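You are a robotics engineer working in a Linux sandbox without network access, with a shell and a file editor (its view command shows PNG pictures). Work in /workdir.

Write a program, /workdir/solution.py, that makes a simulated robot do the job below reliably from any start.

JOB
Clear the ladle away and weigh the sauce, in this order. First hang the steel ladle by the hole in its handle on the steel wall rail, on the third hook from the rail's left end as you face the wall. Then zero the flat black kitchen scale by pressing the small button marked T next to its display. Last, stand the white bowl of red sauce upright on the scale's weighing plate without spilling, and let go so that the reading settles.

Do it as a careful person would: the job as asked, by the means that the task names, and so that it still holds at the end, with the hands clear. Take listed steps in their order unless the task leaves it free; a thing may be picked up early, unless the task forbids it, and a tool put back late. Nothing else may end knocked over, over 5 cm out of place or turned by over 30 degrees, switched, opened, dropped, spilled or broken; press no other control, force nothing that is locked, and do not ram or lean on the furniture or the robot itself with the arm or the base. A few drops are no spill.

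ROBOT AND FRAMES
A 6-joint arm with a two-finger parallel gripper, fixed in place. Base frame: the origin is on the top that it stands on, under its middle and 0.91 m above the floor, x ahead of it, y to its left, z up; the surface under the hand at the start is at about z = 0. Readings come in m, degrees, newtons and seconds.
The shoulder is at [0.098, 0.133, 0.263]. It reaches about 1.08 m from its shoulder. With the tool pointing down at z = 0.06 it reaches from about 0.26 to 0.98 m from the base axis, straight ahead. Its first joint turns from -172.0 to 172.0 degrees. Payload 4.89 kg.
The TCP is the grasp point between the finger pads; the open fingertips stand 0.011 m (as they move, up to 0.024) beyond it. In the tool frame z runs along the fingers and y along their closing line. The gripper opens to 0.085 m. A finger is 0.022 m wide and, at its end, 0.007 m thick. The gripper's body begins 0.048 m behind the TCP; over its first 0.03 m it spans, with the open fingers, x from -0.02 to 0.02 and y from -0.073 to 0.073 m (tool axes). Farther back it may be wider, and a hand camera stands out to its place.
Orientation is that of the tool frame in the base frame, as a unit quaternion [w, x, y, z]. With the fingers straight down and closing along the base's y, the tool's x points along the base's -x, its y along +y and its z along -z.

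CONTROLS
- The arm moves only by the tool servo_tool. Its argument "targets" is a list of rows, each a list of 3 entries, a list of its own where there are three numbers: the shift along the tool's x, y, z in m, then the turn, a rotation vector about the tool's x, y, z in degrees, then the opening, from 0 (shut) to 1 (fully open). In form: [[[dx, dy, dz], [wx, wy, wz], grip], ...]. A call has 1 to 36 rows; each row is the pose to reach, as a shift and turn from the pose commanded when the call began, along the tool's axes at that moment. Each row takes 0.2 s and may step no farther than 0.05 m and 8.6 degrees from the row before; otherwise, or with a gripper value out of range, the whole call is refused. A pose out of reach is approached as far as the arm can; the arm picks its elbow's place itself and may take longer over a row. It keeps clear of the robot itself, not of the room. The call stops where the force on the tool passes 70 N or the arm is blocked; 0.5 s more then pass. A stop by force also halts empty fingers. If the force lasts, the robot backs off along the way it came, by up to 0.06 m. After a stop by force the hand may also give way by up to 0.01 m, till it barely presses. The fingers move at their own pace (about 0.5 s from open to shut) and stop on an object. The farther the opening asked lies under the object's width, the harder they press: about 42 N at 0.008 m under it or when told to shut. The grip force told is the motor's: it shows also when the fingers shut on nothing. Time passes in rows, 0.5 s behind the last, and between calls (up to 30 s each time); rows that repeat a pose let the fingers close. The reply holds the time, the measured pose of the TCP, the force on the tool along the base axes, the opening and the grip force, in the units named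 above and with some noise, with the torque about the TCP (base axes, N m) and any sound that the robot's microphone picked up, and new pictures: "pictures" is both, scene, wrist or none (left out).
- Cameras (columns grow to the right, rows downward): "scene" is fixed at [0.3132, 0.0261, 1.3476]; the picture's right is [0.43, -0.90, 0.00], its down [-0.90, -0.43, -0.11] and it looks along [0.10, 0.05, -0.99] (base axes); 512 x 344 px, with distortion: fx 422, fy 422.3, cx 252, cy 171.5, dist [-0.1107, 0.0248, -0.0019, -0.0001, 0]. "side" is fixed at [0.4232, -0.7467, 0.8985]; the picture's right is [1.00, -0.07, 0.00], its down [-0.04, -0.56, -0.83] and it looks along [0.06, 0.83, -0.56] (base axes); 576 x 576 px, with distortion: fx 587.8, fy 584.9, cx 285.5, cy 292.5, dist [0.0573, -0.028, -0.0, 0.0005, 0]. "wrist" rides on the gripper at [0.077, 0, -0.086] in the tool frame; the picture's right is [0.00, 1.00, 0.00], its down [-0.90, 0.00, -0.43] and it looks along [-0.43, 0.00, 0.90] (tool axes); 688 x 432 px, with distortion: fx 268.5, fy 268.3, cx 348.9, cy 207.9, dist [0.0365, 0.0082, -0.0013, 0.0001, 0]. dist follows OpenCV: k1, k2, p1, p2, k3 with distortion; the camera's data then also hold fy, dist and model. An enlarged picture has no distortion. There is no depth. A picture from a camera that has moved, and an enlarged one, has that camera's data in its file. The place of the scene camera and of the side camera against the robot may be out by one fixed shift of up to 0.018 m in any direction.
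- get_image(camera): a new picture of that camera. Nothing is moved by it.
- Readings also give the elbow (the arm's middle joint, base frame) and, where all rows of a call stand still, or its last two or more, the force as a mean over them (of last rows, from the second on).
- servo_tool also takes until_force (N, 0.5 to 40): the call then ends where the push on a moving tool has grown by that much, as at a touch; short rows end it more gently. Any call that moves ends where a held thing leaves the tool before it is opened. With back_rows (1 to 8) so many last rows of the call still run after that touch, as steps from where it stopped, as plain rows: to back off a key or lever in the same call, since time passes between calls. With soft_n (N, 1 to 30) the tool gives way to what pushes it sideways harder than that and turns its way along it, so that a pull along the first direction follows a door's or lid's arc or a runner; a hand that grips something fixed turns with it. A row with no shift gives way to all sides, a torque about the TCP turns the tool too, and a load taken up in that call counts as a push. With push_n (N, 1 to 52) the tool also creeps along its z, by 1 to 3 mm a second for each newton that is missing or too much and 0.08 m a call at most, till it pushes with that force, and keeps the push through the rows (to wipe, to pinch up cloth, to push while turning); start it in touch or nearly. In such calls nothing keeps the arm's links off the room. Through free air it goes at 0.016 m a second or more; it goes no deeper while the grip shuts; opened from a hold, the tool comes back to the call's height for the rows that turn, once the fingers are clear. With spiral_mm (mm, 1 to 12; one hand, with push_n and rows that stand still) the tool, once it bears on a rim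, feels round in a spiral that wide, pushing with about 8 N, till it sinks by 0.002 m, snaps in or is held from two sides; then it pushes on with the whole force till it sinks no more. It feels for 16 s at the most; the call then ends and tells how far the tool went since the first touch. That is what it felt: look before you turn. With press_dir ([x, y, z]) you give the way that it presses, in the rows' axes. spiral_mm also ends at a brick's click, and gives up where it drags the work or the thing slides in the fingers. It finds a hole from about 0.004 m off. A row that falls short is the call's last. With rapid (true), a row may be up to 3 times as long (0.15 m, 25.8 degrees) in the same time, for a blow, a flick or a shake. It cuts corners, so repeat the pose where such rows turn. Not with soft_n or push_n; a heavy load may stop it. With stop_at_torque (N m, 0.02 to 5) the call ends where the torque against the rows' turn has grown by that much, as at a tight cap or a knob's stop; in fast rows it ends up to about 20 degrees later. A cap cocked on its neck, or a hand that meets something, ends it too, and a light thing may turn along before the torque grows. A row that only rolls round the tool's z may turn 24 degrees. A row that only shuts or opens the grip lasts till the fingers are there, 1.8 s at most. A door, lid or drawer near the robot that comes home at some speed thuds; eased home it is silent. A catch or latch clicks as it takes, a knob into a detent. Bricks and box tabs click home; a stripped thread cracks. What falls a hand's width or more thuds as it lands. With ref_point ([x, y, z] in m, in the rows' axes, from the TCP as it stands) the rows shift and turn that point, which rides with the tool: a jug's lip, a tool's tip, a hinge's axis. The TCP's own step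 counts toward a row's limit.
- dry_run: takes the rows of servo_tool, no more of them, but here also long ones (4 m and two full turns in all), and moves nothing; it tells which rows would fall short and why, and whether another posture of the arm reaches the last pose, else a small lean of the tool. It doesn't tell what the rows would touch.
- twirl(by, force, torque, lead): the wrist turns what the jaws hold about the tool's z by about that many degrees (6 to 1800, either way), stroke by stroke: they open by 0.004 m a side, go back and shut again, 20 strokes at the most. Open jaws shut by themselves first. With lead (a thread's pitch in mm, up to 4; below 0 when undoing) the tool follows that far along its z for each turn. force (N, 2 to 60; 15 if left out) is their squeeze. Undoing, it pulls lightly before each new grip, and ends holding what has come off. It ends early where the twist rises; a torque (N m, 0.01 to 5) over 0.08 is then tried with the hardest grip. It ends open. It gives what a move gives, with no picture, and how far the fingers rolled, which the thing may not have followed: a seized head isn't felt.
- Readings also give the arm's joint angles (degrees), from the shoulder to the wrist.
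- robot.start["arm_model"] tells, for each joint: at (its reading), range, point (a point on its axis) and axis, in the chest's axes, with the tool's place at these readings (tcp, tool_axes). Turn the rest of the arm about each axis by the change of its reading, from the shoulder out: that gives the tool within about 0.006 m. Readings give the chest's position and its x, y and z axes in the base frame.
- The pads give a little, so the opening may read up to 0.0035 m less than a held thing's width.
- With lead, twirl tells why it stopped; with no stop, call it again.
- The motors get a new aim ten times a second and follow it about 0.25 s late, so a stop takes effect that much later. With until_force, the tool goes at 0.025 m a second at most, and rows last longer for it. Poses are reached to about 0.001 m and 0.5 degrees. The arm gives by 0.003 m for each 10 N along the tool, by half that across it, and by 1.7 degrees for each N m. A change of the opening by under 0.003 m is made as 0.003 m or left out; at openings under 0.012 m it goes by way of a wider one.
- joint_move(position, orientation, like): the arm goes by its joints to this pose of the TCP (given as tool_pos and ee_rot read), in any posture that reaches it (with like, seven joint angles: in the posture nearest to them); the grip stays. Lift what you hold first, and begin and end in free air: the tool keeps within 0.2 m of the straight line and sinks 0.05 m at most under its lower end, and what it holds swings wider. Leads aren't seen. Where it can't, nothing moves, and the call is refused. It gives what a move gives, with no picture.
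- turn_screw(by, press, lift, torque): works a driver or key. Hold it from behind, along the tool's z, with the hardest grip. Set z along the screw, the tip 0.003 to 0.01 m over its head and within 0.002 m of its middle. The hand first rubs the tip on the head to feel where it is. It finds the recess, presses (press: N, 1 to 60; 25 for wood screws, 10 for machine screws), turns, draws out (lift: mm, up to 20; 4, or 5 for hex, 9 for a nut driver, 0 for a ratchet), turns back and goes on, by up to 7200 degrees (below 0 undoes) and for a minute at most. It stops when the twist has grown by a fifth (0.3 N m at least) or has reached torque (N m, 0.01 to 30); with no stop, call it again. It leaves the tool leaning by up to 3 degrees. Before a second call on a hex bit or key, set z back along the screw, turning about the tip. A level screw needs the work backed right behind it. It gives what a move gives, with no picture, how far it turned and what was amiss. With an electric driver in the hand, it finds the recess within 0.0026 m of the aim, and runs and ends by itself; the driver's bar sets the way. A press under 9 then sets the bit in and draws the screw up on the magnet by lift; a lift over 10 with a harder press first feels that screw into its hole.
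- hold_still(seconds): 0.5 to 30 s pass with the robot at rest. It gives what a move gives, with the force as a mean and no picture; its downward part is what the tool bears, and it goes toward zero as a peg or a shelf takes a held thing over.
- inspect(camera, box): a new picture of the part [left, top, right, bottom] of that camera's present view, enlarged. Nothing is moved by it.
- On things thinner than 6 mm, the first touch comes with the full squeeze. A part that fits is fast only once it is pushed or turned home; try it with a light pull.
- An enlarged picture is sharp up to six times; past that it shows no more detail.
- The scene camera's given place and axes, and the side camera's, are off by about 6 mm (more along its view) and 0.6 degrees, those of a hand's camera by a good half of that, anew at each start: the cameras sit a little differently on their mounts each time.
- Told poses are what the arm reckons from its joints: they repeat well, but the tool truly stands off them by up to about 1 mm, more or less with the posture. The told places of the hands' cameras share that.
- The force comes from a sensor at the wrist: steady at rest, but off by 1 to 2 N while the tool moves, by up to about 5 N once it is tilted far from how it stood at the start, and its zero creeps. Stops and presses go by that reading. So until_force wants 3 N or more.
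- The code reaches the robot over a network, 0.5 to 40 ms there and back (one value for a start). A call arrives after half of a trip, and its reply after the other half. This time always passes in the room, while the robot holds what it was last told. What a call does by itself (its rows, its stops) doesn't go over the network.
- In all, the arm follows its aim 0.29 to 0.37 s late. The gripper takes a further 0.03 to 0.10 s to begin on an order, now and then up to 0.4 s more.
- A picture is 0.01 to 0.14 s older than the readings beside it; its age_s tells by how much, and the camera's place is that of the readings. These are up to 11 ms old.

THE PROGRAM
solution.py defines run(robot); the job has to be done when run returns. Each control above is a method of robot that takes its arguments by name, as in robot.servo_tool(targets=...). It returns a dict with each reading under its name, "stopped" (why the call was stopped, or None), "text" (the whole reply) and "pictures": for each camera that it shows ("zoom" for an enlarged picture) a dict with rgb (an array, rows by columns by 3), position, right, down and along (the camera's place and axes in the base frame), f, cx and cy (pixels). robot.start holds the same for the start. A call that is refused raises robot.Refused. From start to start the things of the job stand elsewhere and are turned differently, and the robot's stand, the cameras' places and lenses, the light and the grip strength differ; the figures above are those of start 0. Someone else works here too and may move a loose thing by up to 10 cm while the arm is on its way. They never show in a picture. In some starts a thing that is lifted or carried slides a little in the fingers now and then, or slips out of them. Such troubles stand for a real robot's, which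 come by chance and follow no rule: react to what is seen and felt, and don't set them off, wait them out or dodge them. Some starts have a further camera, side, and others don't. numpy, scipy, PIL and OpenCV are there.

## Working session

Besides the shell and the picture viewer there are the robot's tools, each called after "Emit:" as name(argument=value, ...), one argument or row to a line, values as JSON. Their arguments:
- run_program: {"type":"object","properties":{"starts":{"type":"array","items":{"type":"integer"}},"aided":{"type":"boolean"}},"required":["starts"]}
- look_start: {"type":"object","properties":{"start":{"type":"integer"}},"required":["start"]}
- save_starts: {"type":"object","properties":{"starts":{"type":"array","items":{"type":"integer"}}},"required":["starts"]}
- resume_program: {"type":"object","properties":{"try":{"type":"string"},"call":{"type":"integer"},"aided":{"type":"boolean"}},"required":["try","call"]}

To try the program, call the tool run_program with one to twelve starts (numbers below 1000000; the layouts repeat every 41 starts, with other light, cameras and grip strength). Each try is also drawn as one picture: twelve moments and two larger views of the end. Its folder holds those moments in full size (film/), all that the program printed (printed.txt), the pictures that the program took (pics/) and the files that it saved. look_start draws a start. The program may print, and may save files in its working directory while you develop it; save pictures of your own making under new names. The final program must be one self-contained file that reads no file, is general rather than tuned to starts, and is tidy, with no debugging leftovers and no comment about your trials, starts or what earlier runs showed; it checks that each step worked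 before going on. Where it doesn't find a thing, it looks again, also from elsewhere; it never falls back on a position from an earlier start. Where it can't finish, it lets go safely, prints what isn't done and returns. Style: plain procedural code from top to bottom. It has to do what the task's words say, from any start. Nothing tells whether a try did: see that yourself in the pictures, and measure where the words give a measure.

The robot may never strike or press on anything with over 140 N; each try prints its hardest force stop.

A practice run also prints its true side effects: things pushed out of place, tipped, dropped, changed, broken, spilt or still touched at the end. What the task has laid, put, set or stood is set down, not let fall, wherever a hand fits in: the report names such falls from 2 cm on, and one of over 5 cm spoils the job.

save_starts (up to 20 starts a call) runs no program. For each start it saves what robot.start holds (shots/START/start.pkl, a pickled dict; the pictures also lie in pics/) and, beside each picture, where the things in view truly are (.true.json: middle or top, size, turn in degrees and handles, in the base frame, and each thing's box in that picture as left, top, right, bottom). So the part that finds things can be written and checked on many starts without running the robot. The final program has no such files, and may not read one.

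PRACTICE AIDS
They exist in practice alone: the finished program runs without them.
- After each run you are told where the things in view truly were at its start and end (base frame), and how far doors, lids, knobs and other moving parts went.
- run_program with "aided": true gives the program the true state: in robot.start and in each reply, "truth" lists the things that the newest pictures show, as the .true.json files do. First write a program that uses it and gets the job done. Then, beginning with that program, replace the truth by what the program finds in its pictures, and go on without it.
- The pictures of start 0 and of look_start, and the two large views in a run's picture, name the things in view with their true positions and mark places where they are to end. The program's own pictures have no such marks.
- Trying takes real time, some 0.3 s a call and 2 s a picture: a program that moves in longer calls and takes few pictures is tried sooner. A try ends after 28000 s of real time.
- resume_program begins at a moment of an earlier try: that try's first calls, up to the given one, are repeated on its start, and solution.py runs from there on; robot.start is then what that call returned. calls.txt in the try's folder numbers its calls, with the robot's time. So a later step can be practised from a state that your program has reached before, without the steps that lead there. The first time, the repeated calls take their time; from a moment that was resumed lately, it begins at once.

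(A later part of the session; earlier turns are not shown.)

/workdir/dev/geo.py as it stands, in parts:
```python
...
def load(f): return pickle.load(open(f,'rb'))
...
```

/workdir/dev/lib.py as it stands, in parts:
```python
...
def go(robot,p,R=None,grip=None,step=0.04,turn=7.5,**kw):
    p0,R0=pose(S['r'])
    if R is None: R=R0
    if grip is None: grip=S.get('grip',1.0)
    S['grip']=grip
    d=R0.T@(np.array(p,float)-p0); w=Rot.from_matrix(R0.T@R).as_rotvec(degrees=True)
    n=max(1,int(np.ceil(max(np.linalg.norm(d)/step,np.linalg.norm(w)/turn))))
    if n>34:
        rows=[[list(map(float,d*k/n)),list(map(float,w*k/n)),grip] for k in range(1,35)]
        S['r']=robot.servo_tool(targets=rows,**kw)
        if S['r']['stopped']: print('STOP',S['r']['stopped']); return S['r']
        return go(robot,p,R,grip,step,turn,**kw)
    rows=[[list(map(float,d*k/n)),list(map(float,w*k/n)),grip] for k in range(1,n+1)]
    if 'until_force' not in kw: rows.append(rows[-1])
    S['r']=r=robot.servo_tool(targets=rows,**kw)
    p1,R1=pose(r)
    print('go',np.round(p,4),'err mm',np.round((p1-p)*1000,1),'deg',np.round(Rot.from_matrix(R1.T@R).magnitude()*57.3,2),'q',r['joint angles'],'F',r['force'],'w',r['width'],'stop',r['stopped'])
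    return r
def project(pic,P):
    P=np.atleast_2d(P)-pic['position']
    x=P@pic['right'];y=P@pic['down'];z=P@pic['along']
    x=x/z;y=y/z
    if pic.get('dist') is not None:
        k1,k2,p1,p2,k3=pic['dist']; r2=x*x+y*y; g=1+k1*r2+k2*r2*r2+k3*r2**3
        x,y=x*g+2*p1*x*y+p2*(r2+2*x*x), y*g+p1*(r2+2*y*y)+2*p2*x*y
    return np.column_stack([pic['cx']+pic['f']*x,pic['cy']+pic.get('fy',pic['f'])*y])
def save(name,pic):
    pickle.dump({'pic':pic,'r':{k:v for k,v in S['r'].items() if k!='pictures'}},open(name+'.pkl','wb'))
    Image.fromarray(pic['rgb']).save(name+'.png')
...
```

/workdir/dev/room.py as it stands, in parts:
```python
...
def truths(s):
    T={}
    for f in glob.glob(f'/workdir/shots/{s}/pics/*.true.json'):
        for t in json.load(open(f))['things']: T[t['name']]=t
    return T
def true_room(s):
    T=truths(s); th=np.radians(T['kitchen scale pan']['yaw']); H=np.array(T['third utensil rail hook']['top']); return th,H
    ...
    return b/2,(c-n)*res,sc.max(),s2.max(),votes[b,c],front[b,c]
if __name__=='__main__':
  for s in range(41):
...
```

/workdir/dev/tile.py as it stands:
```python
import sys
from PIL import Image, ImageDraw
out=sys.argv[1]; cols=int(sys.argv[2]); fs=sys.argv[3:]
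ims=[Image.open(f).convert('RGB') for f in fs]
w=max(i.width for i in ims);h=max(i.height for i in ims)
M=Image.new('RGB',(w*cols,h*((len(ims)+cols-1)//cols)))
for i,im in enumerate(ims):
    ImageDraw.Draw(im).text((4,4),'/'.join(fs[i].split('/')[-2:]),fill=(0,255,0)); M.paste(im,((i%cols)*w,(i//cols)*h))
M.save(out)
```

View /workdir/dev/a.png

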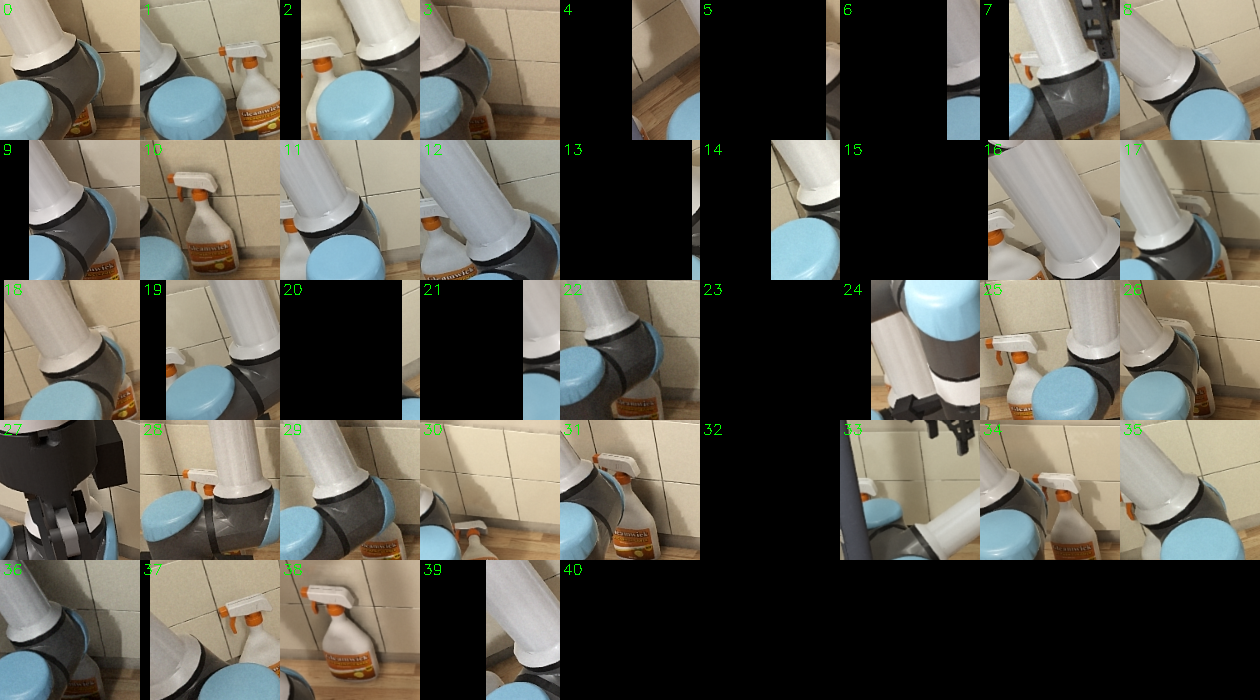

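```bash
cd /workdir; ls runs/011_start9/pics | tail -8; cat runs/011_start9/pics/$(ls runs/011_start9/pics | grep json | tail -1); echo; python - <<'E'
import sys; sys.path.insert(0,'dev')
from room import *
print({(k,str(t.get('size'))) for s in range(41) for k,t in truths(s).items()})
P=np.array([(-40.8,-33.6),(-46,-31.5),(-51,-29.3),(-56,-26.8),(-58.5,-24.5),(-59.5,-21),(-58.7,-17.5),(-56,-13.3),(-53,-10.5),(-49,-9),(-45,-9.2),(-37,-11.3),(-25,-14),(-11,-17),(11,-21.5),(30,-26),(45,-29.3),(57,-31.3),(80,-33.7),(100,-35.5),(109,-35.7),(109.5,-6.2),(109.5+9.6,-6.2-2.8)])
Q=np.stack([(P[:,0]+61)*1.012,(P[:,1]+36.8)*1.012-(109-P[:,0])*0.0167],1); print(np.round(Q,1).tolist())
E
```

```text
137_side.json
137_side.png
139_side.json
139_side.png
142_side.json
142_side.png
144_wrist.json
144_wrist.png
{"position": [0.8124, -0.1569, 0.3045], "right": [1.0, 0.0005, -0.0036], "down": [0.002, -0.9066, 0.4221], "along": [-0.0031, -0.4221, -0.9066], "f": 268.5, "cx": 348.9, "cy": 207.9, "fy": 268.3, "dist": [0.0365, 0.0082, -0.0013, 0.0001, 0], "model": "radial", "age_s": 0.033}
{('kitchen scale pan', '[0.146, 0.14]'), ('blender lid', '[0.148, 0.144, 0.039]'), ('sauce ladle', '[0.201, 0.056, 0.059]'), ('left wall cupboard door', 'None'), ('kitchen scale tare button', 'None'), ('third utensil rail hook', '[0.008, 0.015]'), ('spray bottle trigger', 'None'), ('small bowl', '[0.15, 0.148, 0.068]')}
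[[20.4, 0.7], [15.2, 2.8], [10.1, 4.9], [5.1, 7.4], [2.5, 9.7], [1.5, 13.2], [2.3, 16.7], [5.1, 21.0], [8.1, 23.9], [12.1, 25.5], [16.2, 25.4], [24.3, 23.4], [36.4, 20.8], [50.6, 18.0], [72.9, 13.8], [92.1, 9.6], [107.3, 6.5], [119.4, 4.7], [142.7, 2.7], [162.9, 1.2], [172.0, 1.1], [172.5, 31.0], [182.3, 28.3]]
```

```bash
cd /workdir; ls runs/007_start9 runs/007_start7 runs/006_start7; python dev/tile.py dev/a.png 2 runs/005_start7/l0z.png runs/005_start7/l1z.png $(ls runs/007_start9/*z*.png | head -2) runs/005_start7/l0h.png runs/006_start7/h0z.png
```

```text
runs/006_start7:
calls.txt
film
film.png
g0.pkl
g0.png
g1.pkl
g1.png
g2.pkl
g2.png
h0.pkl
h0.png
h0z.pkl
h0z.png
l0.pkl
l0.png
l0z.pkl
l0z.png
l1.pkl
l1.png
l1z.pkl
l1z.png
pics
printed.txt
s0.pkl
s0.png
s0b.pkl
s0b.png
s0h.pkl
s0h.png
s0z.pkl
s0z.png
s1.pkl
s1.png
s1h.pkl
s1h.png
s1z.pkl
s1z.png
side.pkl
side.png
solution.py

runs/007_start7:
calls.txt
film
film.png
g0.pkl
g0.png
g1.pkl
g1.png
g2.pkl
g2.png
l1.pkl
l1.png
pics
printed.txt
s0.pkl
s0.png
s0b.pkl
s0b.png
s0h.pkl
s0h.png
s0z.pkl
s0z.png
s1.pkl
s1.png
s1h.pkl
s1h.png
s1z.pkl
s1z.png
s2.pkl
s2.png
s2h.pkl
s2h.png
s2z.pkl
s2z.png
side.pkl
side.png
solution.py

runs/007_start9:
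calls.txt
film
film.png
g0.pkl
g0.png
g1.pkl
g1.png
g2.pkl
g2.png
l1.pkl
l1.png
pics
printed.txt
s0.pkl
s0.png
s0b.pkl
s0b.png
s0h.pkl
s0h.png
s0z.pkl
s0z.png
s1.pkl
s1.png
s1h.pkl
s1h.png
s1z.pkl
s1z.png
s2.pkl
s2.png
s2h.pkl
s2h.png
s2z.pkl
s2z.png
side.pkl
side.png
solution.py
```

View /workdir/dev/a.png

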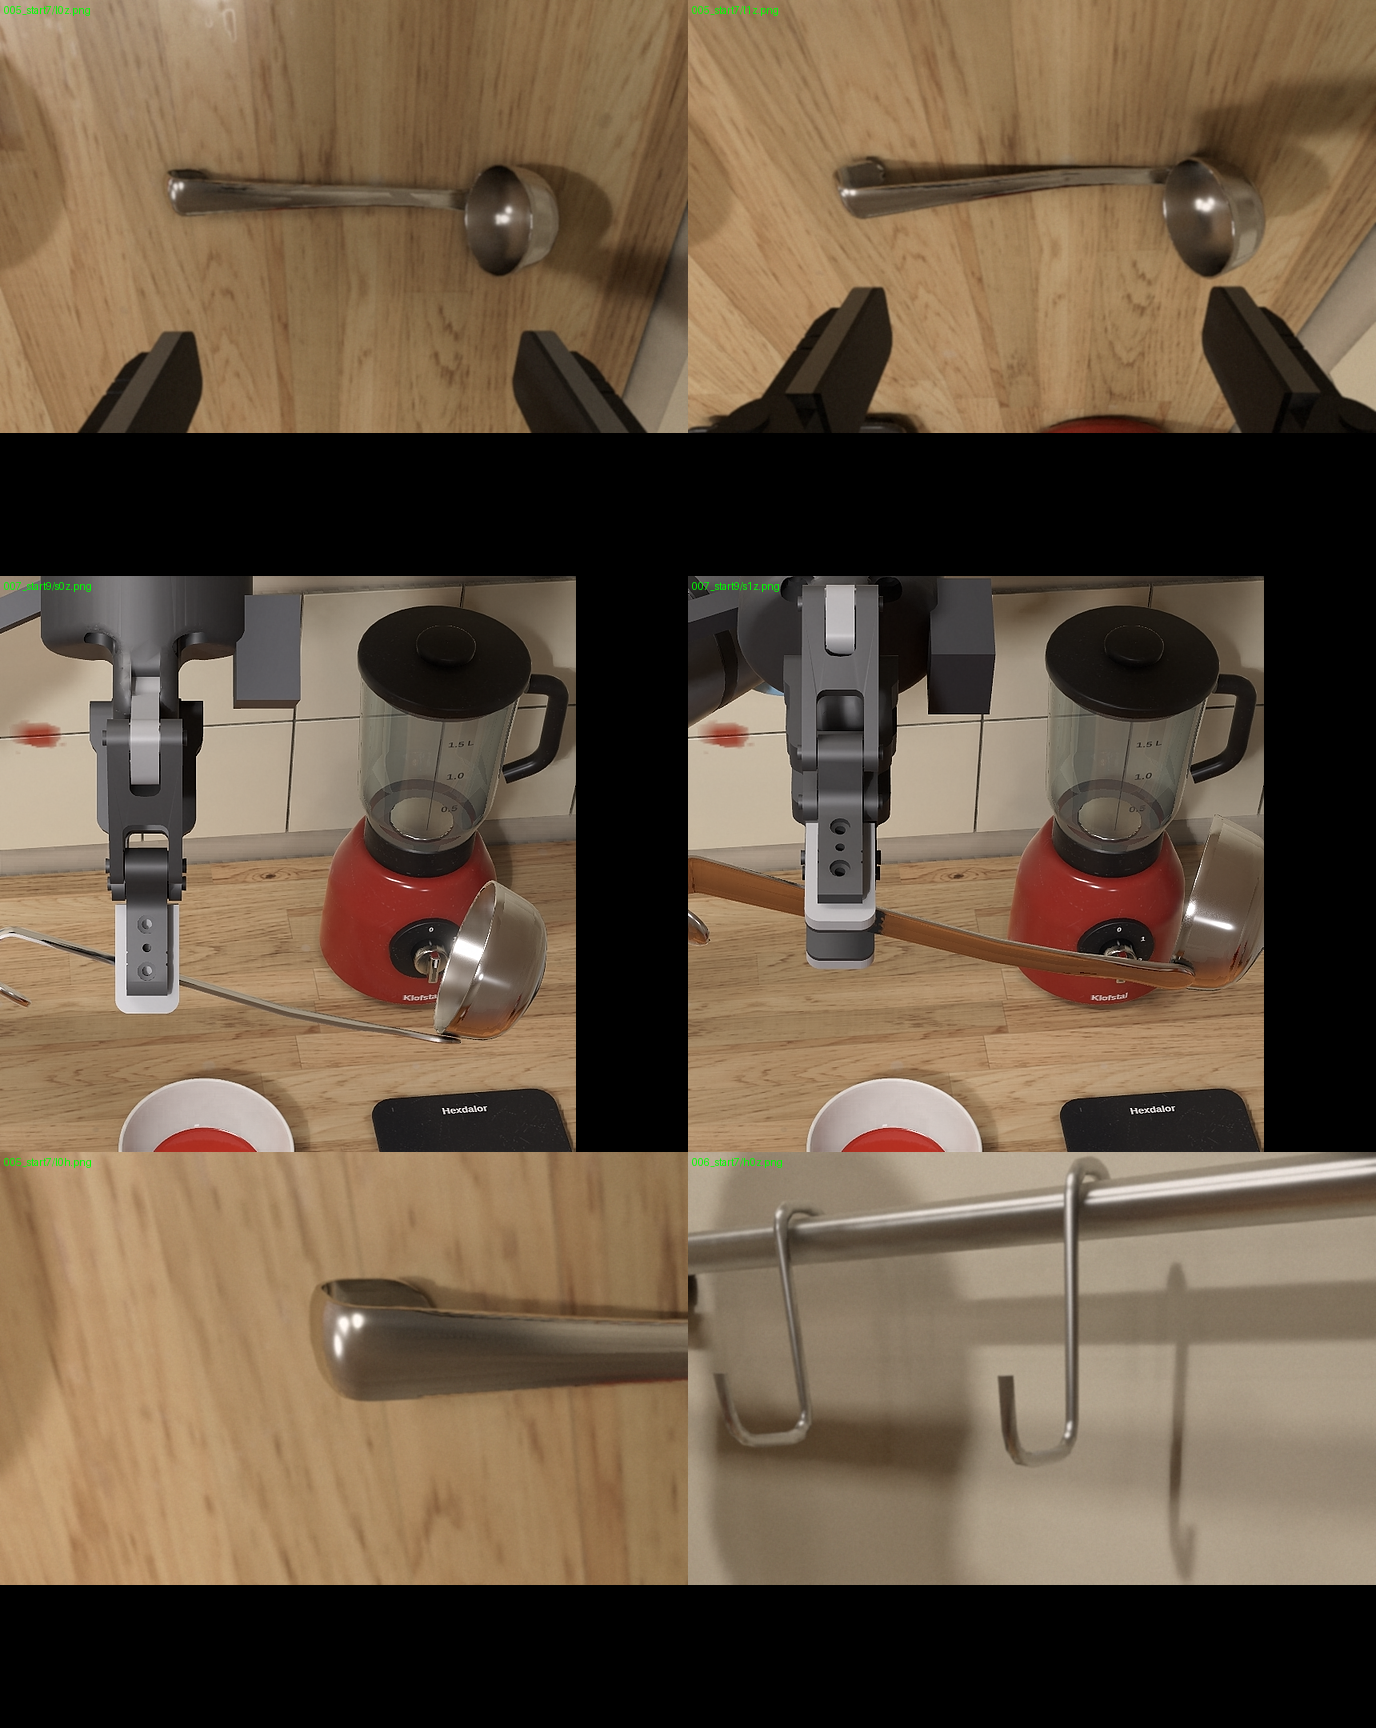

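```bash
cd /workdir; cat > dev/t4.py <<'E'
from room import *
def toroom(s):
    th,H=true_room(s); c,sn=np.cos(th),np.sin(th); M=np.array([[c,-sn,0],[sn,c,0],[0,0,1]]); return M,H*[1,1,0]
def box(im,pic,lo,hi,M=np.eye(3),O=0,k=2,col=(0,255,0)):
    c=np.array([[x,y,z] for x in (lo[0],hi[0]) for y in (lo[1],hi[1]) for z in (lo[2],hi[2])])@M.T+O
    for i in range(8):
        for b in (1,2,4):
            if not i&b:
                uv=project(pic,np.linspace(c[i],c[i|b],12))*k; cv2.polylines(im,[uv.astype(np.int32)],False,col,1)
ims=[]
for s,cam in ((33,'side'),(33,'scene'),(2,'side'),(31,'scene')):
    d=load(f'shots/{s}/start.pkl'); pic=d['pictures'][cam]; M,O=toroom(s); k=700/pic['rgb'].shape[1]
    im=cv2.resize(pic['rgb'],None,fx=k,fy=k)
    box(im,pic,(-0.13,-0.19,0),(0.13,0.19,0.1),k=k)
    for lo,hi in (((0.62,-0.4,0),(0.85,0.06,0.36)),((0.31,-0.17,0),(0.49,0.01,0.39)),((0.05,-0.272,0.62),(0.85,0.06,1.0)),((-0.8,-0.15,0.78),(-0.35,0.06,0.82))): box(im,pic,lo,hi,M,O,k,(255,0,255))
    ims.append(im)
Image.fromarray(np.hstack([np.vstack(ims[:2]),np.vstack(ims[2:])])).save('dev/a.png')
E
python dev/t4.py
```

```text
(no output)
```

View /workdir/dev/a.png

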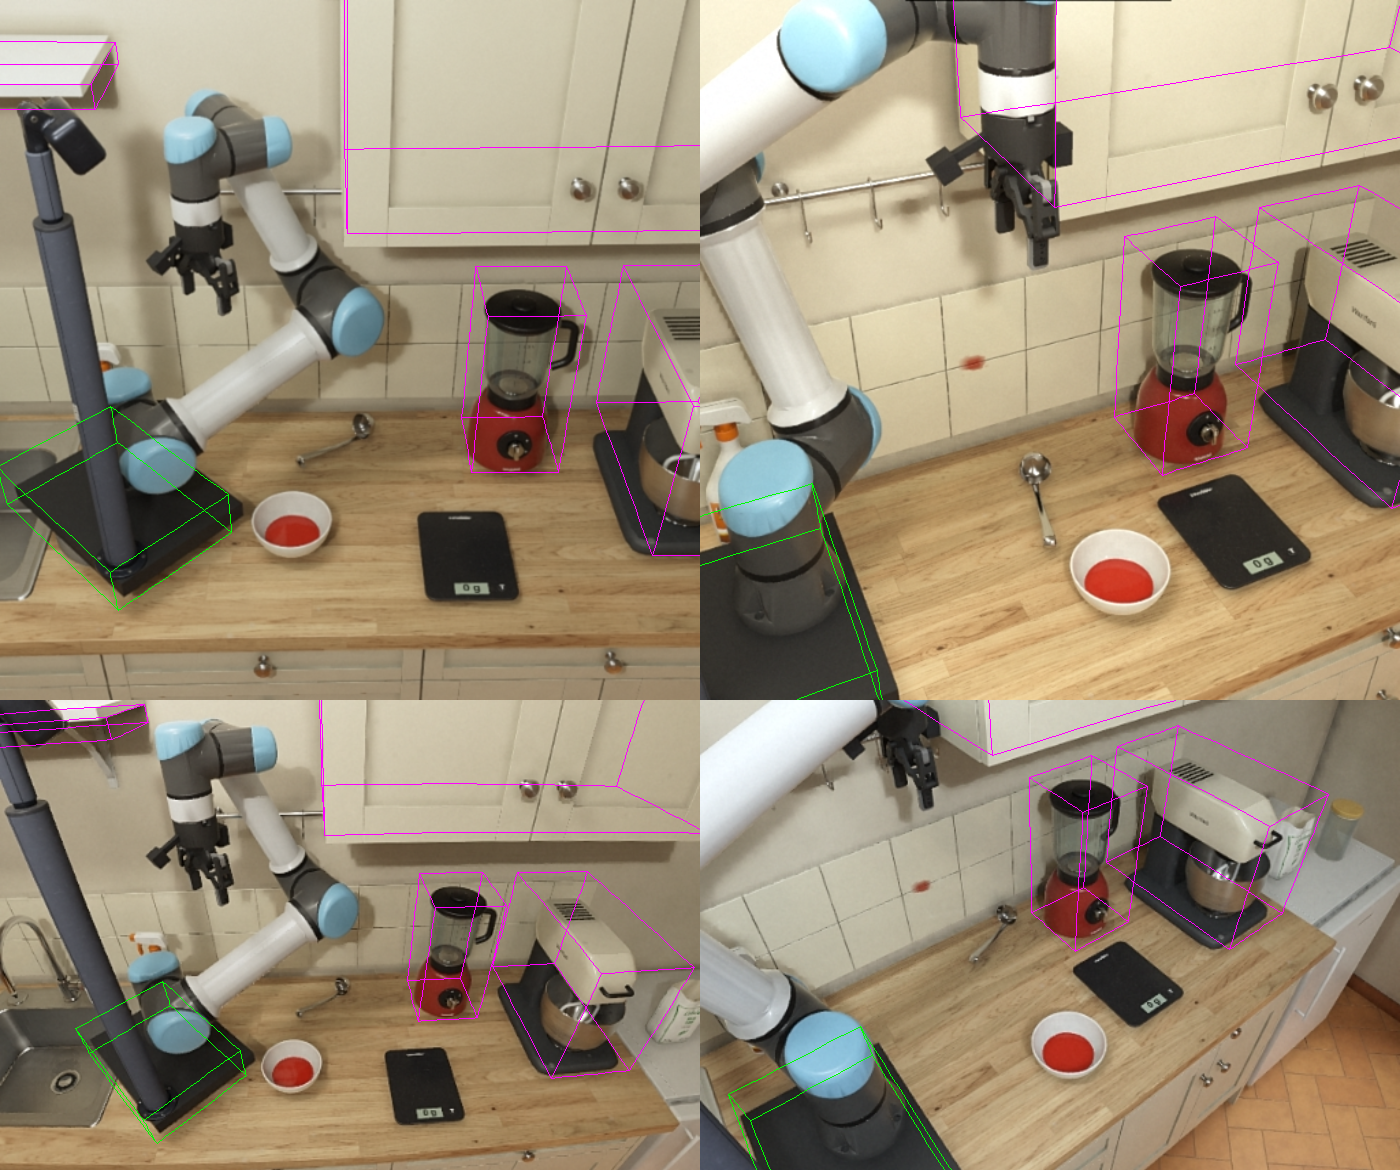

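```bash
mkdir -p /workdir/src; cd /workdir; cat > src/p1.py <<'E'
"""Hang the ladle on the third hook, zero the scale, and stand the bowl of sauce on it.

Places are in metres along the room's axes: the base frame, turned so that x runs along
the wall to the right and y points into it. Angles are in degrees. Things are found by
fitting their outlines to the edges in the wrist camera's pictures.
"""
from types import SimpleNamespace

import cv2
import numpy as np
from scipy.spatial.transform import Rotation

X, Y, Z = np.eye(3)

# The arm and its hand.
HUB = np.array([0.06, 0.0, 0.263])
UPPER_ARM, FOREARM, WRIST_OFFSET, WRIST_DROP, HAND_LENGTH = 0.425, 0.392, 0.134, 0.1, 0.242
JOINT_LOW = np.array([-170, -90, 8, -64, 8, -172])
JOINT_HIGH = np.array([170, 110, 157, 270, 165, 172])
CAMERA = np.array([0.077, 0.0, -0.086])
FULL_OPENING = 0.085
FINGERTIP = 0.0245
MARGIN = 0.025

# What is known at present: the robot's last reply, the room, and the things found in it.
S = SimpleNamespace()


class Trouble(Exception):
    """A step that could not be done."""


# ---------------------------------------------------------------- geometry

def unit(v):
    return v / (np.linalg.norm(v, axis=-1, keepdims=True) + 1e-12)


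def turn(axis, degrees):
    """Rotation matrices about one axis, for one angle or an array of them."""
    return Rotation.from_rotvec(np.radians(degrees)[..., None] * axis).as_matrix()


def heading(degrees):
    return turn(Z, degrees)[..., 0]


def frame(z, x_hint):
    """The tool's axes, with the fingers along z and the camera on the side of x_hint."""
    z = unit(z)
    x = unit(x_hint - z * (x_hint @ z))
    return np.column_stack([x, np.cross(z, x), z])


def flat_distance(a, b):
    return np.linalg.norm((a - b)[..., :2], axis=-1)
E
cat > src/p2.py <<'E'


# ---------------------------------------------------------------- the arm's model

def forward(q):
    """Key points of the arm and the tool's pose, for rows of six joint angles."""
    q1, q2, q3, q4, q5, q6 = np.radians(np.atleast_2d(q)).T[:, :, None]
    out = (np.cos(q1) * X + np.sin(q1) * Y) @ S.axes
    side = np.cross(Z, out)
    hub = HUB @ S.axes + 0 * out
    elbow = hub + UPPER_ARM * (np.sin(q2) * out + np.cos(q2) * Z)
    wrist = elbow + FOREARM * (np.sin(q2 + q3) * out + np.cos(q2 + q3) * Z)
    link = np.cos(q2 + q3 - q4) * out - np.sin(q2 + q3 - q4) * Z
    centre = wrist + WRIST_OFFSET * side + WRIST_DROP * link
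    z = np.cos(q5) * side - np.sin(q5) * np.cross(link, side)
    x = -np.cos(q6) * link - np.sin(q6) * np.cross(z, link)
    return SimpleNamespace(hub=hub, side=side, elbow=elbow, wrist=wrist, link=link, centre=centre,
                           p=centre + HAND_LENGTH * z, R=np.stack([x, np.cross(z, x), z], -1))


def inverse(p, R):
    """Joint angles for rows of tool poses, facing forward with the elbow up; NaN if there are none."""
    R = S.axes @ R.reshape(-1, 3, 3)
    x, z = R[..., 0], R[..., 2]
    v = np.atleast_2d(p) @ S.axes.T - HAND_LENGTH * z - HUB
    radius = np.hypot(v[:, 0], v[:, 1])
    q1 = np.arctan2(v[:, 1], v[:, 0]) - np.arcsin(WRIST_OFFSET / np.maximum(radius, WRIST_OFFSET))
    out = heading(np.degrees(q1))
    side = np.cross(Z, out)
    link = unit(np.cross(z, side))
    w = v - WRIST_DROP * link
    reach, height = np.sum(w * out, 1), w[:, 2]
    bend = (reach ** 2 + height ** 2 - UPPER_ARM ** 2 - FOREARM ** 2) / (2 * UPPER_ARM * FOREARM)
    q3 = np.arccos(np.clip(bend, -1, 1))
    q2 = np.arctan2(reach, height) - np.arctan2(FOREARM * np.sin(q3), UPPER_ARM + FOREARM * np.cos(q3))
    q4 = q2 + q3 - np.arctan2(-link[:, 2], np.sum(link * out, 1))
    q5 = np.arccos(np.clip(np.sum(z * side, 1), -1, 1))
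    q6 = np.arctan2(np.sum(x * np.cross(link, z), 1), -np.sum(x * link, 1))
    q = np.degrees(np.column_stack([q1, q2, q3, q4, q5, q6]))
    q[:, 3] = (q[:, 3] + 77) % 360 - 77
    q[(radius < WRIST_OFFSET + 0.02) | np.any((q < JOINT_LOW) | (q > JOINT_HIGH), 1)] = np.nan
    return q


def spheres(q, opening, load):
    """The arm as spheres: centres, radii and the part that each belongs to."""
    a = forward(q)
    w = opening / 2
    links = [('shoulder', a.hub, a.hub + 0.15 * a.side, 0.062, 4),
             ('upper arm', a.hub + 0.138 * a.side, a.elbow + 0.138 * a.side, 0.048, 11),
             ('elbow', a.elbow + 0.01 * a.side, a.elbow + 0.16 * a.side, 0.066, 4),
             ('forearm', a.elbow, a.wrist, 0.044, 11),
             ('wrist', a.wrist - 0.015 * a.side, a.wrist + WRIST_OFFSET * a.side, 0.048, 5),
             ('wrist', a.centre - 0.125 * a.link, a.centre + 0.01 * a.link, 0.048, 5)]
    balls = [(part, c, r) for part, start, end, r, n in links for c in np.linspace(start, end, n)]
    hand = [('wrist', (0, 0, -0.27), 0.05), ('hand', (0.081, 0, -0.097), 0.022),
            ('hand', (0.05, 0, -0.115), 0.015), ('hand', (-0.043, 0, -0.11), 0.028)]
    hand += [('hand', (0, 0, z), 0.043) for z in np.linspace(-0.24, -0.09, 6)]
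    for s in (-1, 1):
        hand += [('finger', (0, s * (w + 0.004), 0.012), 0.013), ('finger', (0, s * (w + 0.008), -0.012), 0.014),
                 ('hand', (0, s * (0.8 * w + 0.022), -0.038), 0.018), ('hand', (0, s * (0.4 * w + 0.036), -0.066), 0.022)]
    hand += [('load', c, r) for c, r in load]
    balls += [(part, a.p + a.R @ np.array(c), r) for part, c, r in hand]
    parts, centres, radii = zip(*balls)
    return np.stack(centres, 1), np.array(radii), np.array(parts)


def keep_out():
    """Upright boxes with rounded corners (low corner, high corner, rounding) that the arm avoids.

    The furniture is placed by the wall and the rail. Until the rail is found, it is taken
    to begin as near to the robot as it can.
    """
    x, y, far = 0.31 if S.hook is None else S.hook[0], S.wall, 3.0
    boxes = {'counter': ((-far, -far, -far), (far, far, 0), 0),
             'wall': ((-far, y, -far), (far, far, far), 0),
             'cupboard': ((x + 0.05, y - 0.335, 0.6), (far, far, far), 0),
             'knobs': ((x + 0.38, y - 0.375, 0.68), (far, far, 0.76), 0),
             'rail': ((x - 0.26, y - 0.078, 0.51), (far, far, 0.585), 0),
             'shelf': ((-far, y - 0.22, 0.78), (x - 0.3, far, 0.84), 0),
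             'bracket': ((-far, y - 0.07, 0.66), (x - 0.38, far, 0.8), 0),
             'bottles': ((-far, y - 0.14, 0), (x - 0.2, far, 0.27), 0),
             'blender': ((x + 0.4, y - 0.142, 0), (x + 0.46, y - 0.142, 0.39), 0.09),
             'mixer': ((x + 0.61, y - 0.48, 0), (far, far, 0.36), 0)}
    boxes.update(S.loose)
    return boxes


def box_distance(points, low, high, rounding):
    d = np.maximum(np.array(low) - points, points - np.array(high))
    flat = np.hypot(*np.maximum(d[..., :2], 0).T).T + np.minimum(d[..., :2].max(-1), 0) - rounding
    return np.hypot(np.maximum(flat, 0), np.maximum(d[..., 2], 0)) + np.minimum(np.maximum(flat, d[..., 2]), 0)


def stand_distance(points):
    """Distance to the robot's plate, column and camera pole."""
    points = points @ S.axes.T
    return np.min([box_distance(points, (-0.13, -0.2, 0), (0.165, 0.2, 0.04), 0),
                   box_distance(points, (HUB[0], 0, 0), (HUB[0], 0, 0.33), 0.072),
                   box_distance(points, (-0.085, -0.15, 0), (-0.085, -0.15, 1.5), 0.035)], 0)


def clearance(q, touch=(), opening=None, load=None):
    """The arm's least distance to the room and to itself; fingers and load may meet the things in touch."""
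    q = np.atleast_2d(q)
    opening = S.reply['width'] if opening is None else opening
    centres, radii, parts = spheres(np.nan_to_num(q), opening, S.load if load is None else load)
    outer = np.isin(parts, ('wrist', 'hand', 'finger', 'load'))
    gaps = [np.where(parts != 'shoulder', stand_distance(centres) - radii + 0.03 * ~outer, 1)]
    for name, box in keep_out().items():
        exempt = np.isin(parts, ('finger', 'load')) & (name in touch)
        exempt |= np.isin(parts, ('shoulder', 'upper arm')) & (name == 'bottles')
        gaps.append(np.where(exempt, 1, box_distance(centres, *box) - radii))
    for these, those in ((outer, np.isin(parts, ('shoulder', 'upper arm'))),
                         (np.isin(parts, ('hand', 'finger', 'load')), np.isin(parts, ('elbow', 'forearm')))):
        between = np.linalg.norm(centres[:, these, None] - centres[:, None, those], axis=-1)
        gaps.append((between - radii[those]).min(2) - radii[these] + 0.01)
    return np.where(np.isnan(q[:, 0]), -1.0, np.hstack(gaps).min(1))


def line_joints(p0, R0, p1, R1):
    """Joint angles along a straight move of the tool; NaN where the arm cannot follow."""
    spin = Rotation.from_matrix(R0.T @ R1).as_rotvec()
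    n = int(max(np.linalg.norm(p1 - p0) / 0.02, np.linalg.norm(spin) / 0.08)) + 2
    share = np.linspace(0, 1, n)[:, None]
    q = inverse(p0 + share * (p1 - p0), R0 @ Rotation.from_rotvec(share * spin).as_matrix())
    q[1:][np.abs(np.diff(q, axis=0)).max(1) > 25] = np.nan
    return q


def plan(start, goal):
    """Joint waypoints from start to goal that keep clear of the room, or None."""
    at_ends = np.minimum(clearance([start, goal]), MARGIN) - 0.003

    def free(a, b):
        q = np.linspace(a, b, int(np.abs(b - a).max() / 2.5) + 2)
        ramps = at_ends + 0.001 * np.abs(q[:, None] - np.array([start, goal]))[..., :5].max(2)
        return np.all(clearance(q) >= np.minimum(ramps.min(1), MARGIN))

    def branch(tree, i):
        return [] if i is None else branch(tree, tree[i][1]) + [tree[i][0]]

    def nearest(tree, q):
        return int(np.argmin([np.sum((node - q) ** 2) for node, _ in tree]))

    path = [start, goal] if free(start, goal) else None
    trees = [[(start, None)], [(goal, None)]]
    for k in range(0 if path else 2500):
        grown, other = trees[k % 2], trees[1 - k % 2]
        aim = start + S.random.random() * (goal - start) + S.random.normal(size=6) * min(15 + k / 8, 70)
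        i = nearest(grown, aim)
        step = np.clip(aim, JOINT_LOW, JOINT_HIGH) - grown[i][0]
        new = grown[i][0] + step * min(1, 25 / (np.abs(step).max() + 1e-9))
        if free(grown[i][0], new):
            grown.append((new, i))
            j = nearest(other, new)
            if free(new, other[j][0]):
                path = branch(grown, len(grown) - 1) + branch(other, j)[::-1]
                path = path[::-1] if k % 2 else path
                break
    if path is None:
        return None
    short, i = [start], 0
    while i < len(path) - 1:
        i = next(j for j in range(len(path) - 1, i, -1) if j == i + 1 or free(path[i], path[j]))
        short.append(path[i])
    return short


# ---------------------------------------------------------------- moving

def pose():
    w, x, y, z = S.reply['ee_rot']
    return np.array(S.reply['tool_pos']) @ S.axes, S.axes.T @ Rotation.from_quat([x, y, z, w]).as_matrix()


def joints():
    return np.delete(np.array(S.reply['joint angles'], float), 2)


def straight(p, R=None, step=0.03, feel=None):
    """Move the tool along a line, ending early at a touch of `feel` newtons. True if it got there."""
    for _ in range(6):
        p0, R0 = pose()
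        shift = R0.T @ (p - p0)
        spin = np.zeros(3) if R is None else Rotation.from_matrix(R0.T @ R).as_rotvec(degrees=True)
        n = int(max(np.linalg.norm(shift) / step, np.linalg.norm(spin) / min(7, 300 * step))) + 1
        rows = [[(shift * k / n).tolist(), (spin * k / n).tolist(), S.grip] for k in range(1, min(n, 35) + 1)]
        options = {'targets': rows, 'until_force': feel} if feel else {'targets': rows + rows[-1:]}
        S.reply = S.robot.servo_tool(**options)
        if S.reply['stopped'] or n <= 35:
            break
    return not S.reply['stopped'] and np.linalg.norm(pose()[0] - p) < 0.005


def set_grip(opening):
    """Set the fingers to an opening in metres, and give the opening that they come to."""
    S.grip = opening / FULL_OPENING
    S.reply = S.robot.servo_tool(targets=[[[0, 0, 0], [0, 0, 0], S.grip]] * 3)
    return S.reply['width']


def rest(seconds=0.5):
    """Stand still, and give the upward force on the tool."""
    S.reply = S.robot.hold_still(seconds=seconds)
    return S.reply['force'][2]


def travel(p, R):
    """Go to a pose through free air. True if the tool got there."""
    goal = inverse(p, R)[0]
    path = None if np.isnan(goal[0]) else plan(joints(), goal)
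    if path is None:
        return False
    for a, b in zip(path, path[1:]):
        for q in np.linspace(a, b, int((np.abs(b - a) / [35, 35, 35, 60, 60, 120]).max()) + 2)[1:]:
            arm = forward(q)
            x, y, z, w = Rotation.from_matrix(S.axes @ arm.R[0]).as_quat().tolist()
            try:
                S.reply = S.robot.joint_move(position=(S.axes @ arm.p[0]).tolist(), orientation=[w, x, y, z],
                                             like=np.insert(q, 2, 0).tolist())
            except S.robot.Refused:
                return False
            if S.reply['stopped']:
                return False
    return np.linalg.norm(pose()[0] - p) < 0.01
E
cat > src/dbg.py <<'E'


# ======== development wrapper ========
import pickle as _pk, time as _tm
_run = run
class _Spy:
    def __init__(s, r): s.r = r; s.start = r.start; s.Refused = r.Refused; s.n = 0
    def __getattr__(s, name):
        def f(**k):
            try: out = getattr(s.r, name)(**k)
            except s.r.Refused as e:
                print('  REFUSED', name, e); raise
            if name in ('get_image', 'inspect'):
                s.n += 1
                import inspect as _i
                who = '>'.join(fr.function for fr in _i.stack()[1:5][::-1] if fr.function not in ('run', 'picture','<module>'))
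                pic = list(out['pictures'].values())[0]
                d = dict(pic); d['rgb'] = cv2.imencode('.png', pic['rgb'])[1]
                _pk.dump(dict(pic=d, r={a: b for a, b in S.reply.items() if a != 'pictures'}, truth=out.get('truth'), who=who,
                              S={a: b for a, b in vars(S).items() if a not in ('robot', 'reply', 'random')}), open('v%02d.pkl' % s.n, 'wb'))
                print('  pic', s.n, who)
            else:
                print('  %s t=%.0f' % (name[:5], out['time']), np.round(np.array(out['tool_pos']) @ getattr(S,'axes',np.eye(3)), 3), np.round(out['joint angles']).astype(int), 'w', out['width'], 'F', out['force'], (out['stopped'] or '')[:110], [l for l in out['text'].split('\n') if l.startswith('heard')] or '')
            return out
        return f
def run(robot):
    np.set_printoptions(precision=4, suppress=True, linewidth=200)
    _run(_Spy(robot))
E
cat > src/e8.py <<'E'

def view_pose(camera, target, up):
    R = frame(target - camera, up) @ turn(Y, 13.0)
    return camera - R @ CAMERA, R
def run(robot):
    S.robot, S.reply, S.grip, S.load, S.loose, S.hook = robot, robot.start, 1.0, [], {}, None
    S.random = np.random.default_rng(0)
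    T = {t['name']: t for t in robot.start['truth']}
    S.axes = turn(Z, T['kitchen scale pan']['yaw']); H = np.array(T['third utensil rail hook']['top']) @ S.axes
    S.wall = H[1] + 0.058
    p, R = pose()
    out = np.array([min(p[0], 0.36), min(p[1], S.wall - 0.42), p[2]])
    q = line_joints(p, R, out, R)
    if np.abs(q[0] - joints()).max() < 3 and not np.isnan(q).any(): straight(out)
    else: print('no retreat')
    for x in (0.34, 0.27, 0.42):
        ok = travel(np.array([x, S.wall - 0.27, 0.47]), frame(Y - 0.1 * Z, Z)); print('rail', ok, clearance(joints()))
        robot.get_image(camera='wrist')
    S.hook = H; O = H * [1, 1, 0]
    for c, t in (((0.1, -0.55, 0.5), (0.1, -0.27, 0)), ((0.3, -0.5, 0.42), (0.33, -0.33, 0)), ((0.04, -0.27, 0.36), (0.02, -0.17, 0))):
        p, R = view_pose(O + c, O + t, Y); print('survey', clearance(inverse(p, R)), travel(p, R))
        T.update({t['name']: t for t in robot.get_image(camera='wrist')['truth']})
    L = np.array(T['sauce ladle']['centre']) @ S.axes; G = np.array(T['sauce ladle']['handles'][0]) @ S.axes
    d = unit((L - G) * [1, 1, 0])
    for h in (0.17, 0.11):
        c = [(G + h * Z, frame(-Z, s * d)) for s in (-1, 1)]
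        cl = [clearance(inverse(*k))[0] for k in c]; print('ladle', cl)
        if max(cl) > 0.005:
            travel(*c[0 if cl[0] > 0.02 else int(np.argmax(cl))]); robot.get_image(camera='wrist')
    for name, h in (('small bowl', 0.2), ('kitchen scale tare button', 0.13)):
        G = np.array(T[name]['centre']) @ S.axes
        if clearance(inverse(G + h * Z, frame(-Z, Y)))[0] > 0.005:
            travel(G + h * Z, frame(-Z, Y)); robot.get_image(camera='wrist')
    print({k: v for k, v in T.items() if 'spray' in k})
E
cat > dev/sim.py <<'E'
"""kinematic stand-in for checking the planner offline"""
import sys; sys.path.insert(0,'/workdir/dev')
from room import truths, load
import numpy as np, time
from scipy.spatial.transform import Rotation
class Fake:
    class Refused(Exception): pass
    def __init__(s,n,G):
        s.start=load(f'/workdir/shots/{n}/start.pkl'); s.start['truth']=list(truths(n).values()); s.G=G; s.r=dict(s.start); s.calls=0; s.sweep=0
    def put(s,q):
        G=s.G; a=G['forward'](q); A=G['S'].axes; x,y,z,w=Rotation.from_matrix(A@a.R[0]).as_quat()
        s.sweep+=np.abs(np.delete(s.r['joint angles'],2)-q)[:5].max()
        s.r=dict(s.r,tool_pos=A@a.p[0],ee_rot=[w,x,y,z],stopped=None); s.r['joint angles']=np.insert(q,2,0); s.calls+=1; return s.r
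    def joint_move(s,position,orientation,like): return s.put(np.delete(like,2))
    def servo_tool(s,targets,**k):
        p,R=s.G['pose'](); d,w,g=targets[-1]; q=s.G['inverse'](p+R@d,R@Rotation.from_rotvec(w,degrees=True).as_matrix())[0]
        assert not np.isnan(q[0]); s.r['width']=g*0.085; return s.put(q)
    def get_image(s,camera): return s.r
    def hold_still(s,seconds): return s.r
if __name__=='__main__':
    G={}; exec(''.join(open('/workdir/src/'+f).read() for f in ('p1.py','p2.py','e8.py')),G)
    G['print']=lambda *a: print(*[np.round(x,3) if isinstance(x,(list,np.ndarray)) else x for x in a],end=' | ')
    for n in range(41):
        f=Fake(n,G); t=time.time(); print(n,end=': '); G['run'](f); print(f.calls,round(f.sweep),round(time.time()-t,1))
E
python dev/sim.py
```

```text
0: rail True [0.028] | rail True [0.021] | rail True [0.024] | survey [0.048] True | survey [0.047] True | survey [0.03] True | ladle [-1.     0.001] | ladle [-1.     0.007] | {} | 11 307 0.1
1: rail True [0.028] | rail True [0.021] | rail True [0.024] | survey [0.048] True | survey [0.047] True | survey [0.03] True | ladle [0.048 0.048] | ladle [0.048 0.048] | {} | 17 453 0.2
2: rail True [0.028] | rail True [0.031] | rail True [0.024] | survey [0.048] True | survey [0.026] True | survey [0.028] True | ladle [0.026 0.026] | ladle [0.039 0.039] | {} | 14 262 0.1
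3: rail True [0.028] | rail True [0.021] | rail True [0.024] | survey [0.048] True | survey [0.047] True | survey [0.03] True | ladle [0.036 0.036] | ladle [0.048 0.048] | {} | 14 349 0.1
4: rail True [0.028] | rail True [0.021] | rail True [0.024] | survey [0.048] True | survey [0.047] True | survey [0.03] True | ladle [0.047 0.047] | ladle [0.048 0.048] | {} | 16 347 0.1
5: rail True [0.028] | rail True [0.017] | rail True [0.024] | survey [0.048] True | survey [0.048] True | survey [0.046] True | ladle [0.028 0.028] | ladle [0.048 0.048] | {} | 17 371 0.2
6: rail True [0.028] | rail True [0.017] | rail True [0.024] | survey [0.048] True | survey [0.048] True | survey [0.032] True | ladle [0.032 0.032] | ladle [0.028 0.028] | {} | 15 393 0.1
7: rail True [0.028] | rail True [0.021] | rail True [0.024] | survey [0.048] True | survey [0.047] True | survey [0.03] True | ladle [0.031 0.031] | ladle [0.026 0.026] | {} | 13 295 0.1
8: rail True [0.028] | rail True [0.021] | rail True [0.024] | survey [0.048] True | survey [0.047] True | survey [0.03] True | ladle [0.017 0.017] | ladle [0.044 0.044] | {} | 19 504 0.1
9: rail True [0.028] | rail True [0.021] | rail True [0.024] | survey [0.048] True | survey [0.047] True | survey [0.03] True | ladle [0.026 0.026] | ladle [0.033 0.033] | {} | 16 399 0.2
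10: rail True [0.028] | rail True [0.017] | rail True [0.024] | survey [0.048] True | survey [0.048] True | survey [0.032] True | ladle [0.015 0.015] | ladle [0.018 0.029] | {} | 18 498 0.2
11: rail True [0.028] | rail True [0.017] | rail True [0.024] | survey [0.048] True | survey [0.048] True | survey [0.032] True | ladle [0.028 0.028] | ladle [0.03 0.03] | {} | 14 362 0.1
12: rail True [0.028] | rail True [0.03] | rail True [0.024] | survey [0.048] True | survey [0.048] True | survey [0.045] True | ladle [0.045 0.045] | ladle [-1. -1.] | {} | 16 347 0.1
13: rail True [0.028] | rail True [0.021] | rail True [0.024] | survey [0.048] True | survey [0.047] True | survey [0.03] True | ladle [0.034 0.034] | ladle [0.027 0.027] | {} | 17 412 0.2
14: rail True [0.028] | rail True [0.021] | rail True [0.024] | survey [0.048] True | survey [0.047] True | survey [0.03] True | ladle [0.027 0.027] | ladle [0.032 0.032] | {} | 16 321 0.1
15: rail True [0.028] | rail True [0.021] | rail True [0.024] | survey [0.048] True | survey [0.047] True | survey [0.03] True | ladle [0.035 0.035] | ladle [0.028 0.028] | {} | 15 366 0.2
16: rail True [0.028] | rail True [0.03] | rail True [0.024] | survey [0.048] True | survey [0.048] True | survey [0.045] True | ladle [0.048 0.048] | ladle [0.048 0.048] | {} | 15 350 0.1
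17: rail True [0.028] | rail True [0.017] | rail True [0.024] | survey [0.048] True | survey [0.048] True | survey [0.032] True | ladle [0.028 0.028] | ladle [0.039 0.039] | {} | 16 392 0.2
18: rail True [0.028] | rail True [0.017] | rail True [0.024] | survey [0.048] True | survey [0.048] True | survey [0.032] True | ladle [-0.005 -0.005] | ladle [-0.005 -0.005] | {} | 14 353 0.2
19: rail True [0.028] | rail True [0.021] | rail True [0.024] | survey [0.048] True | survey [0.047] True | survey [0.03] True | ladle [0.048 0.048] | ladle [0.048 0.048] | {} | 16 329 0.1
20: rail True [0.028] | rail True [0.017] | rail True [0.024] | survey [0.048] True | survey [0.048] True | survey [0.032] True | ladle [0.029 0.029] | ladle [0.046 0.046] | {} | 16 398 0.1
21: rail True [0.028] | rail True [0.021] | rail True [0.024] | survey [0.048] True | survey [0.047] True | survey [0.03] True | ladle [0.03 0.03] | ladle [0.026 0.026] | {} | 15 338 0.1
22: rail True [0.028] | rail True [0.021] | rail True [0.024] | survey [0.048] True | survey [0.047] True | survey [0.03] True | ladle [0.036 0.036] | ladle [0.048 0.048] | {} | 16 419 0.2
23: rail True [0.028] | rail True [0.017] | rail True [0.024] | survey [0.048] True | survey [0.048] True | survey [0.046] True | ladle [0.048 0.048] | ladle [0.048 0.048] | {} | 13 291 0.1
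24: rail True [0.028] | rail True [0.017] | rail True [0.024] | survey [0.048] True | survey [0.048] True | survey [0.032] True | ladle [0.028 0.028] | ladle [0.032 0.032] | {} | 14 315 0.1
25: rail True [0.028] | rail True [0.021] | rail True [0.024] | survey [0.048] True | survey [0.024] True | survey [0.041] True | ladle [-0.006  0.005] | ladle [-0.039 -0.007] | {} | 15 391 0.2
26: rail True [0.028] | rail True [0.021] | rail True [0.024] | survey [0.048] True | survey [0.024] True | survey [0.041] True | ladle [0.039 0.039] | ladle [0.027 0.027] | {} | 13 356 0.1
27: rail True [0.028] | rail True [0.003] | rail True [0.024] | survey [0.048] True | survey [0.035] True | survey [0.037] True | ladle [-1.    0.01] | ladle [-1.     0.026] | {} | 14 328 0.1
28: rail True [0.028] | rail True [0.021] | rail True [0.024] | survey [0.048] True | survey [0.024] True | survey [0.041] True | ladle [0.019 0.019] | ladle [-1. -1.] | {} | 15 340 0.3
29: rail True [0.028] | rail True [0.021] | rail True [0.024] | survey [0.048] True | survey [0.047] True | survey [0.03] True | ladle [0.026 0.026] | ladle [0.029 0.029] | {} | 18 431 0.2
30: rail True [0.028] | rail True [0.017] | rail True [0.024] | survey [0.048] True | survey [0.048] True | survey [0.032] True | ladle [0.048 0.048] | ladle [0.048 0.048] | {} | 17 427 0.1
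31: rail True [0.028] | rail True [0.017] | rail True [0.024] | survey [0.048] True | survey [0.048] True | survey [0.046] True | ladle [ 0.004 -1.   ] | ladle [ 0.026 -1.   ] | {} | 13 356 0.1
32: rail True [0.028] | rail True [0.039] | rail True [0.024] | survey [0.048] True | survey [0.048] True | survey [0.048] True | ladle [0.048 0.048] | ladle [0.048 0.048] | {} | 16 341 0.1
33: no retreat | rail False [-0.02] | rail False [-0.02] | rail False [-0.02] | survey [0.048] False | survey [0.037] False | survey [0.027] False | ladle [0.01 0.01] | ladle [0.023 0.023] | {} | 0 0 51.6
34: rail True [0.028] | rail True [0.017] | rail True [0.024] | survey [0.048] True | survey [0.048] True | survey [0.046] True | ladle [0.044 0.044] | ladle [0.047 0.047] | {} | 14 373 0.1
35: rail True [0.028] | rail True [0.017] | rail True [0.024] | survey [0.048] True | survey [0.048] True | survey [0.032] True | ladle [0.028 0.028] | ladle [0.037 0.037] | {} | 16 388 0.1
36: rail True [0.028] | rail True [0.021] | rail True [0.024] | survey [0.048] True | survey [0.047] True | survey [0.03] True | ladle [-1.     0.048] | ladle [-1.     0.048] | {} | 12 318 0.1
37: rail True [0.028] | rail True [0.017] | rail True [0.024] | survey [0.048] True | survey [0.048] True | survey [0.032] True | ladle [0.038 0.048] | ladle [0.038 0.047] | {'spray bottle trigger': {'name': 'spray bottle trigger', 'centre': [0.111, 0.288, 0.225], 'handles': [[0.104, 0.288, 0.22]], 'moves': 'turns', 'axis': [0.0, -1.0, 0.0], 'pivot': [0.115, 0.288, 0.248], 'now': -0.0, 'shut_open': [0.0, 20.0], 'box': [53, 218, 60, 223]}} | 14 402 0.1
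38: rail True [0.028] | rail True [0.039] | rail True [0.024] | survey [0.048] True | survey [0.048] True | survey [0.048] True | ladle [0.048 0.048] | ladle [0.048 0.048] | {} | 15 384 0.1
39: rail True [0.028] | rail True [0.021] | rail True [0.024] | survey [0.048] True | survey [0.047] True | survey [0.03] True | ladle [0.035 0.035] | ladle [0.048 0.048] | {} | 14 302 0.1
40: rail True [0.028] | rail True [0.021] | rail True [0.024] | survey [0.048] True | survey [0.047] True | survey [0.03] True | ladle [ 0.025 -1.   ] | ladle [ 0.03 -1.  ] | {} | 14 358 0.1
```

```bash
cd /workdir; cat > src/e9.py <<'E'

def run(robot):
    S.robot, S.reply, S.grip, S.load, S.loose, S.hook = robot, robot.start, 1.0, [], {}, None
    S.axes=np.eye(3)
    q=joints()
    print(robot.start['arm_model'])
    for q1 in (160,155,150,145,140,130,120,110):
        q[0]=q1; q[1]=min(q[1]+3,-50); arm=forward(q)
        x, y, z, w = Rotation.from_matrix(arm.R[0]).as_quat().tolist()
        try: S.reply = S.robot.joint_move(position=(arm.p[0]).tolist(), orientation=[w, x, y, z], like=np.insert(q, 2, 0).tolist())
        except robot.Refused: break
        if S.reply['stopped']: break
    robot.get_image(camera='scene')
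E
cat src/p1.py src/p2.py src/e9.py src/dbg.py > solution.py
```

```text
(no output)
```

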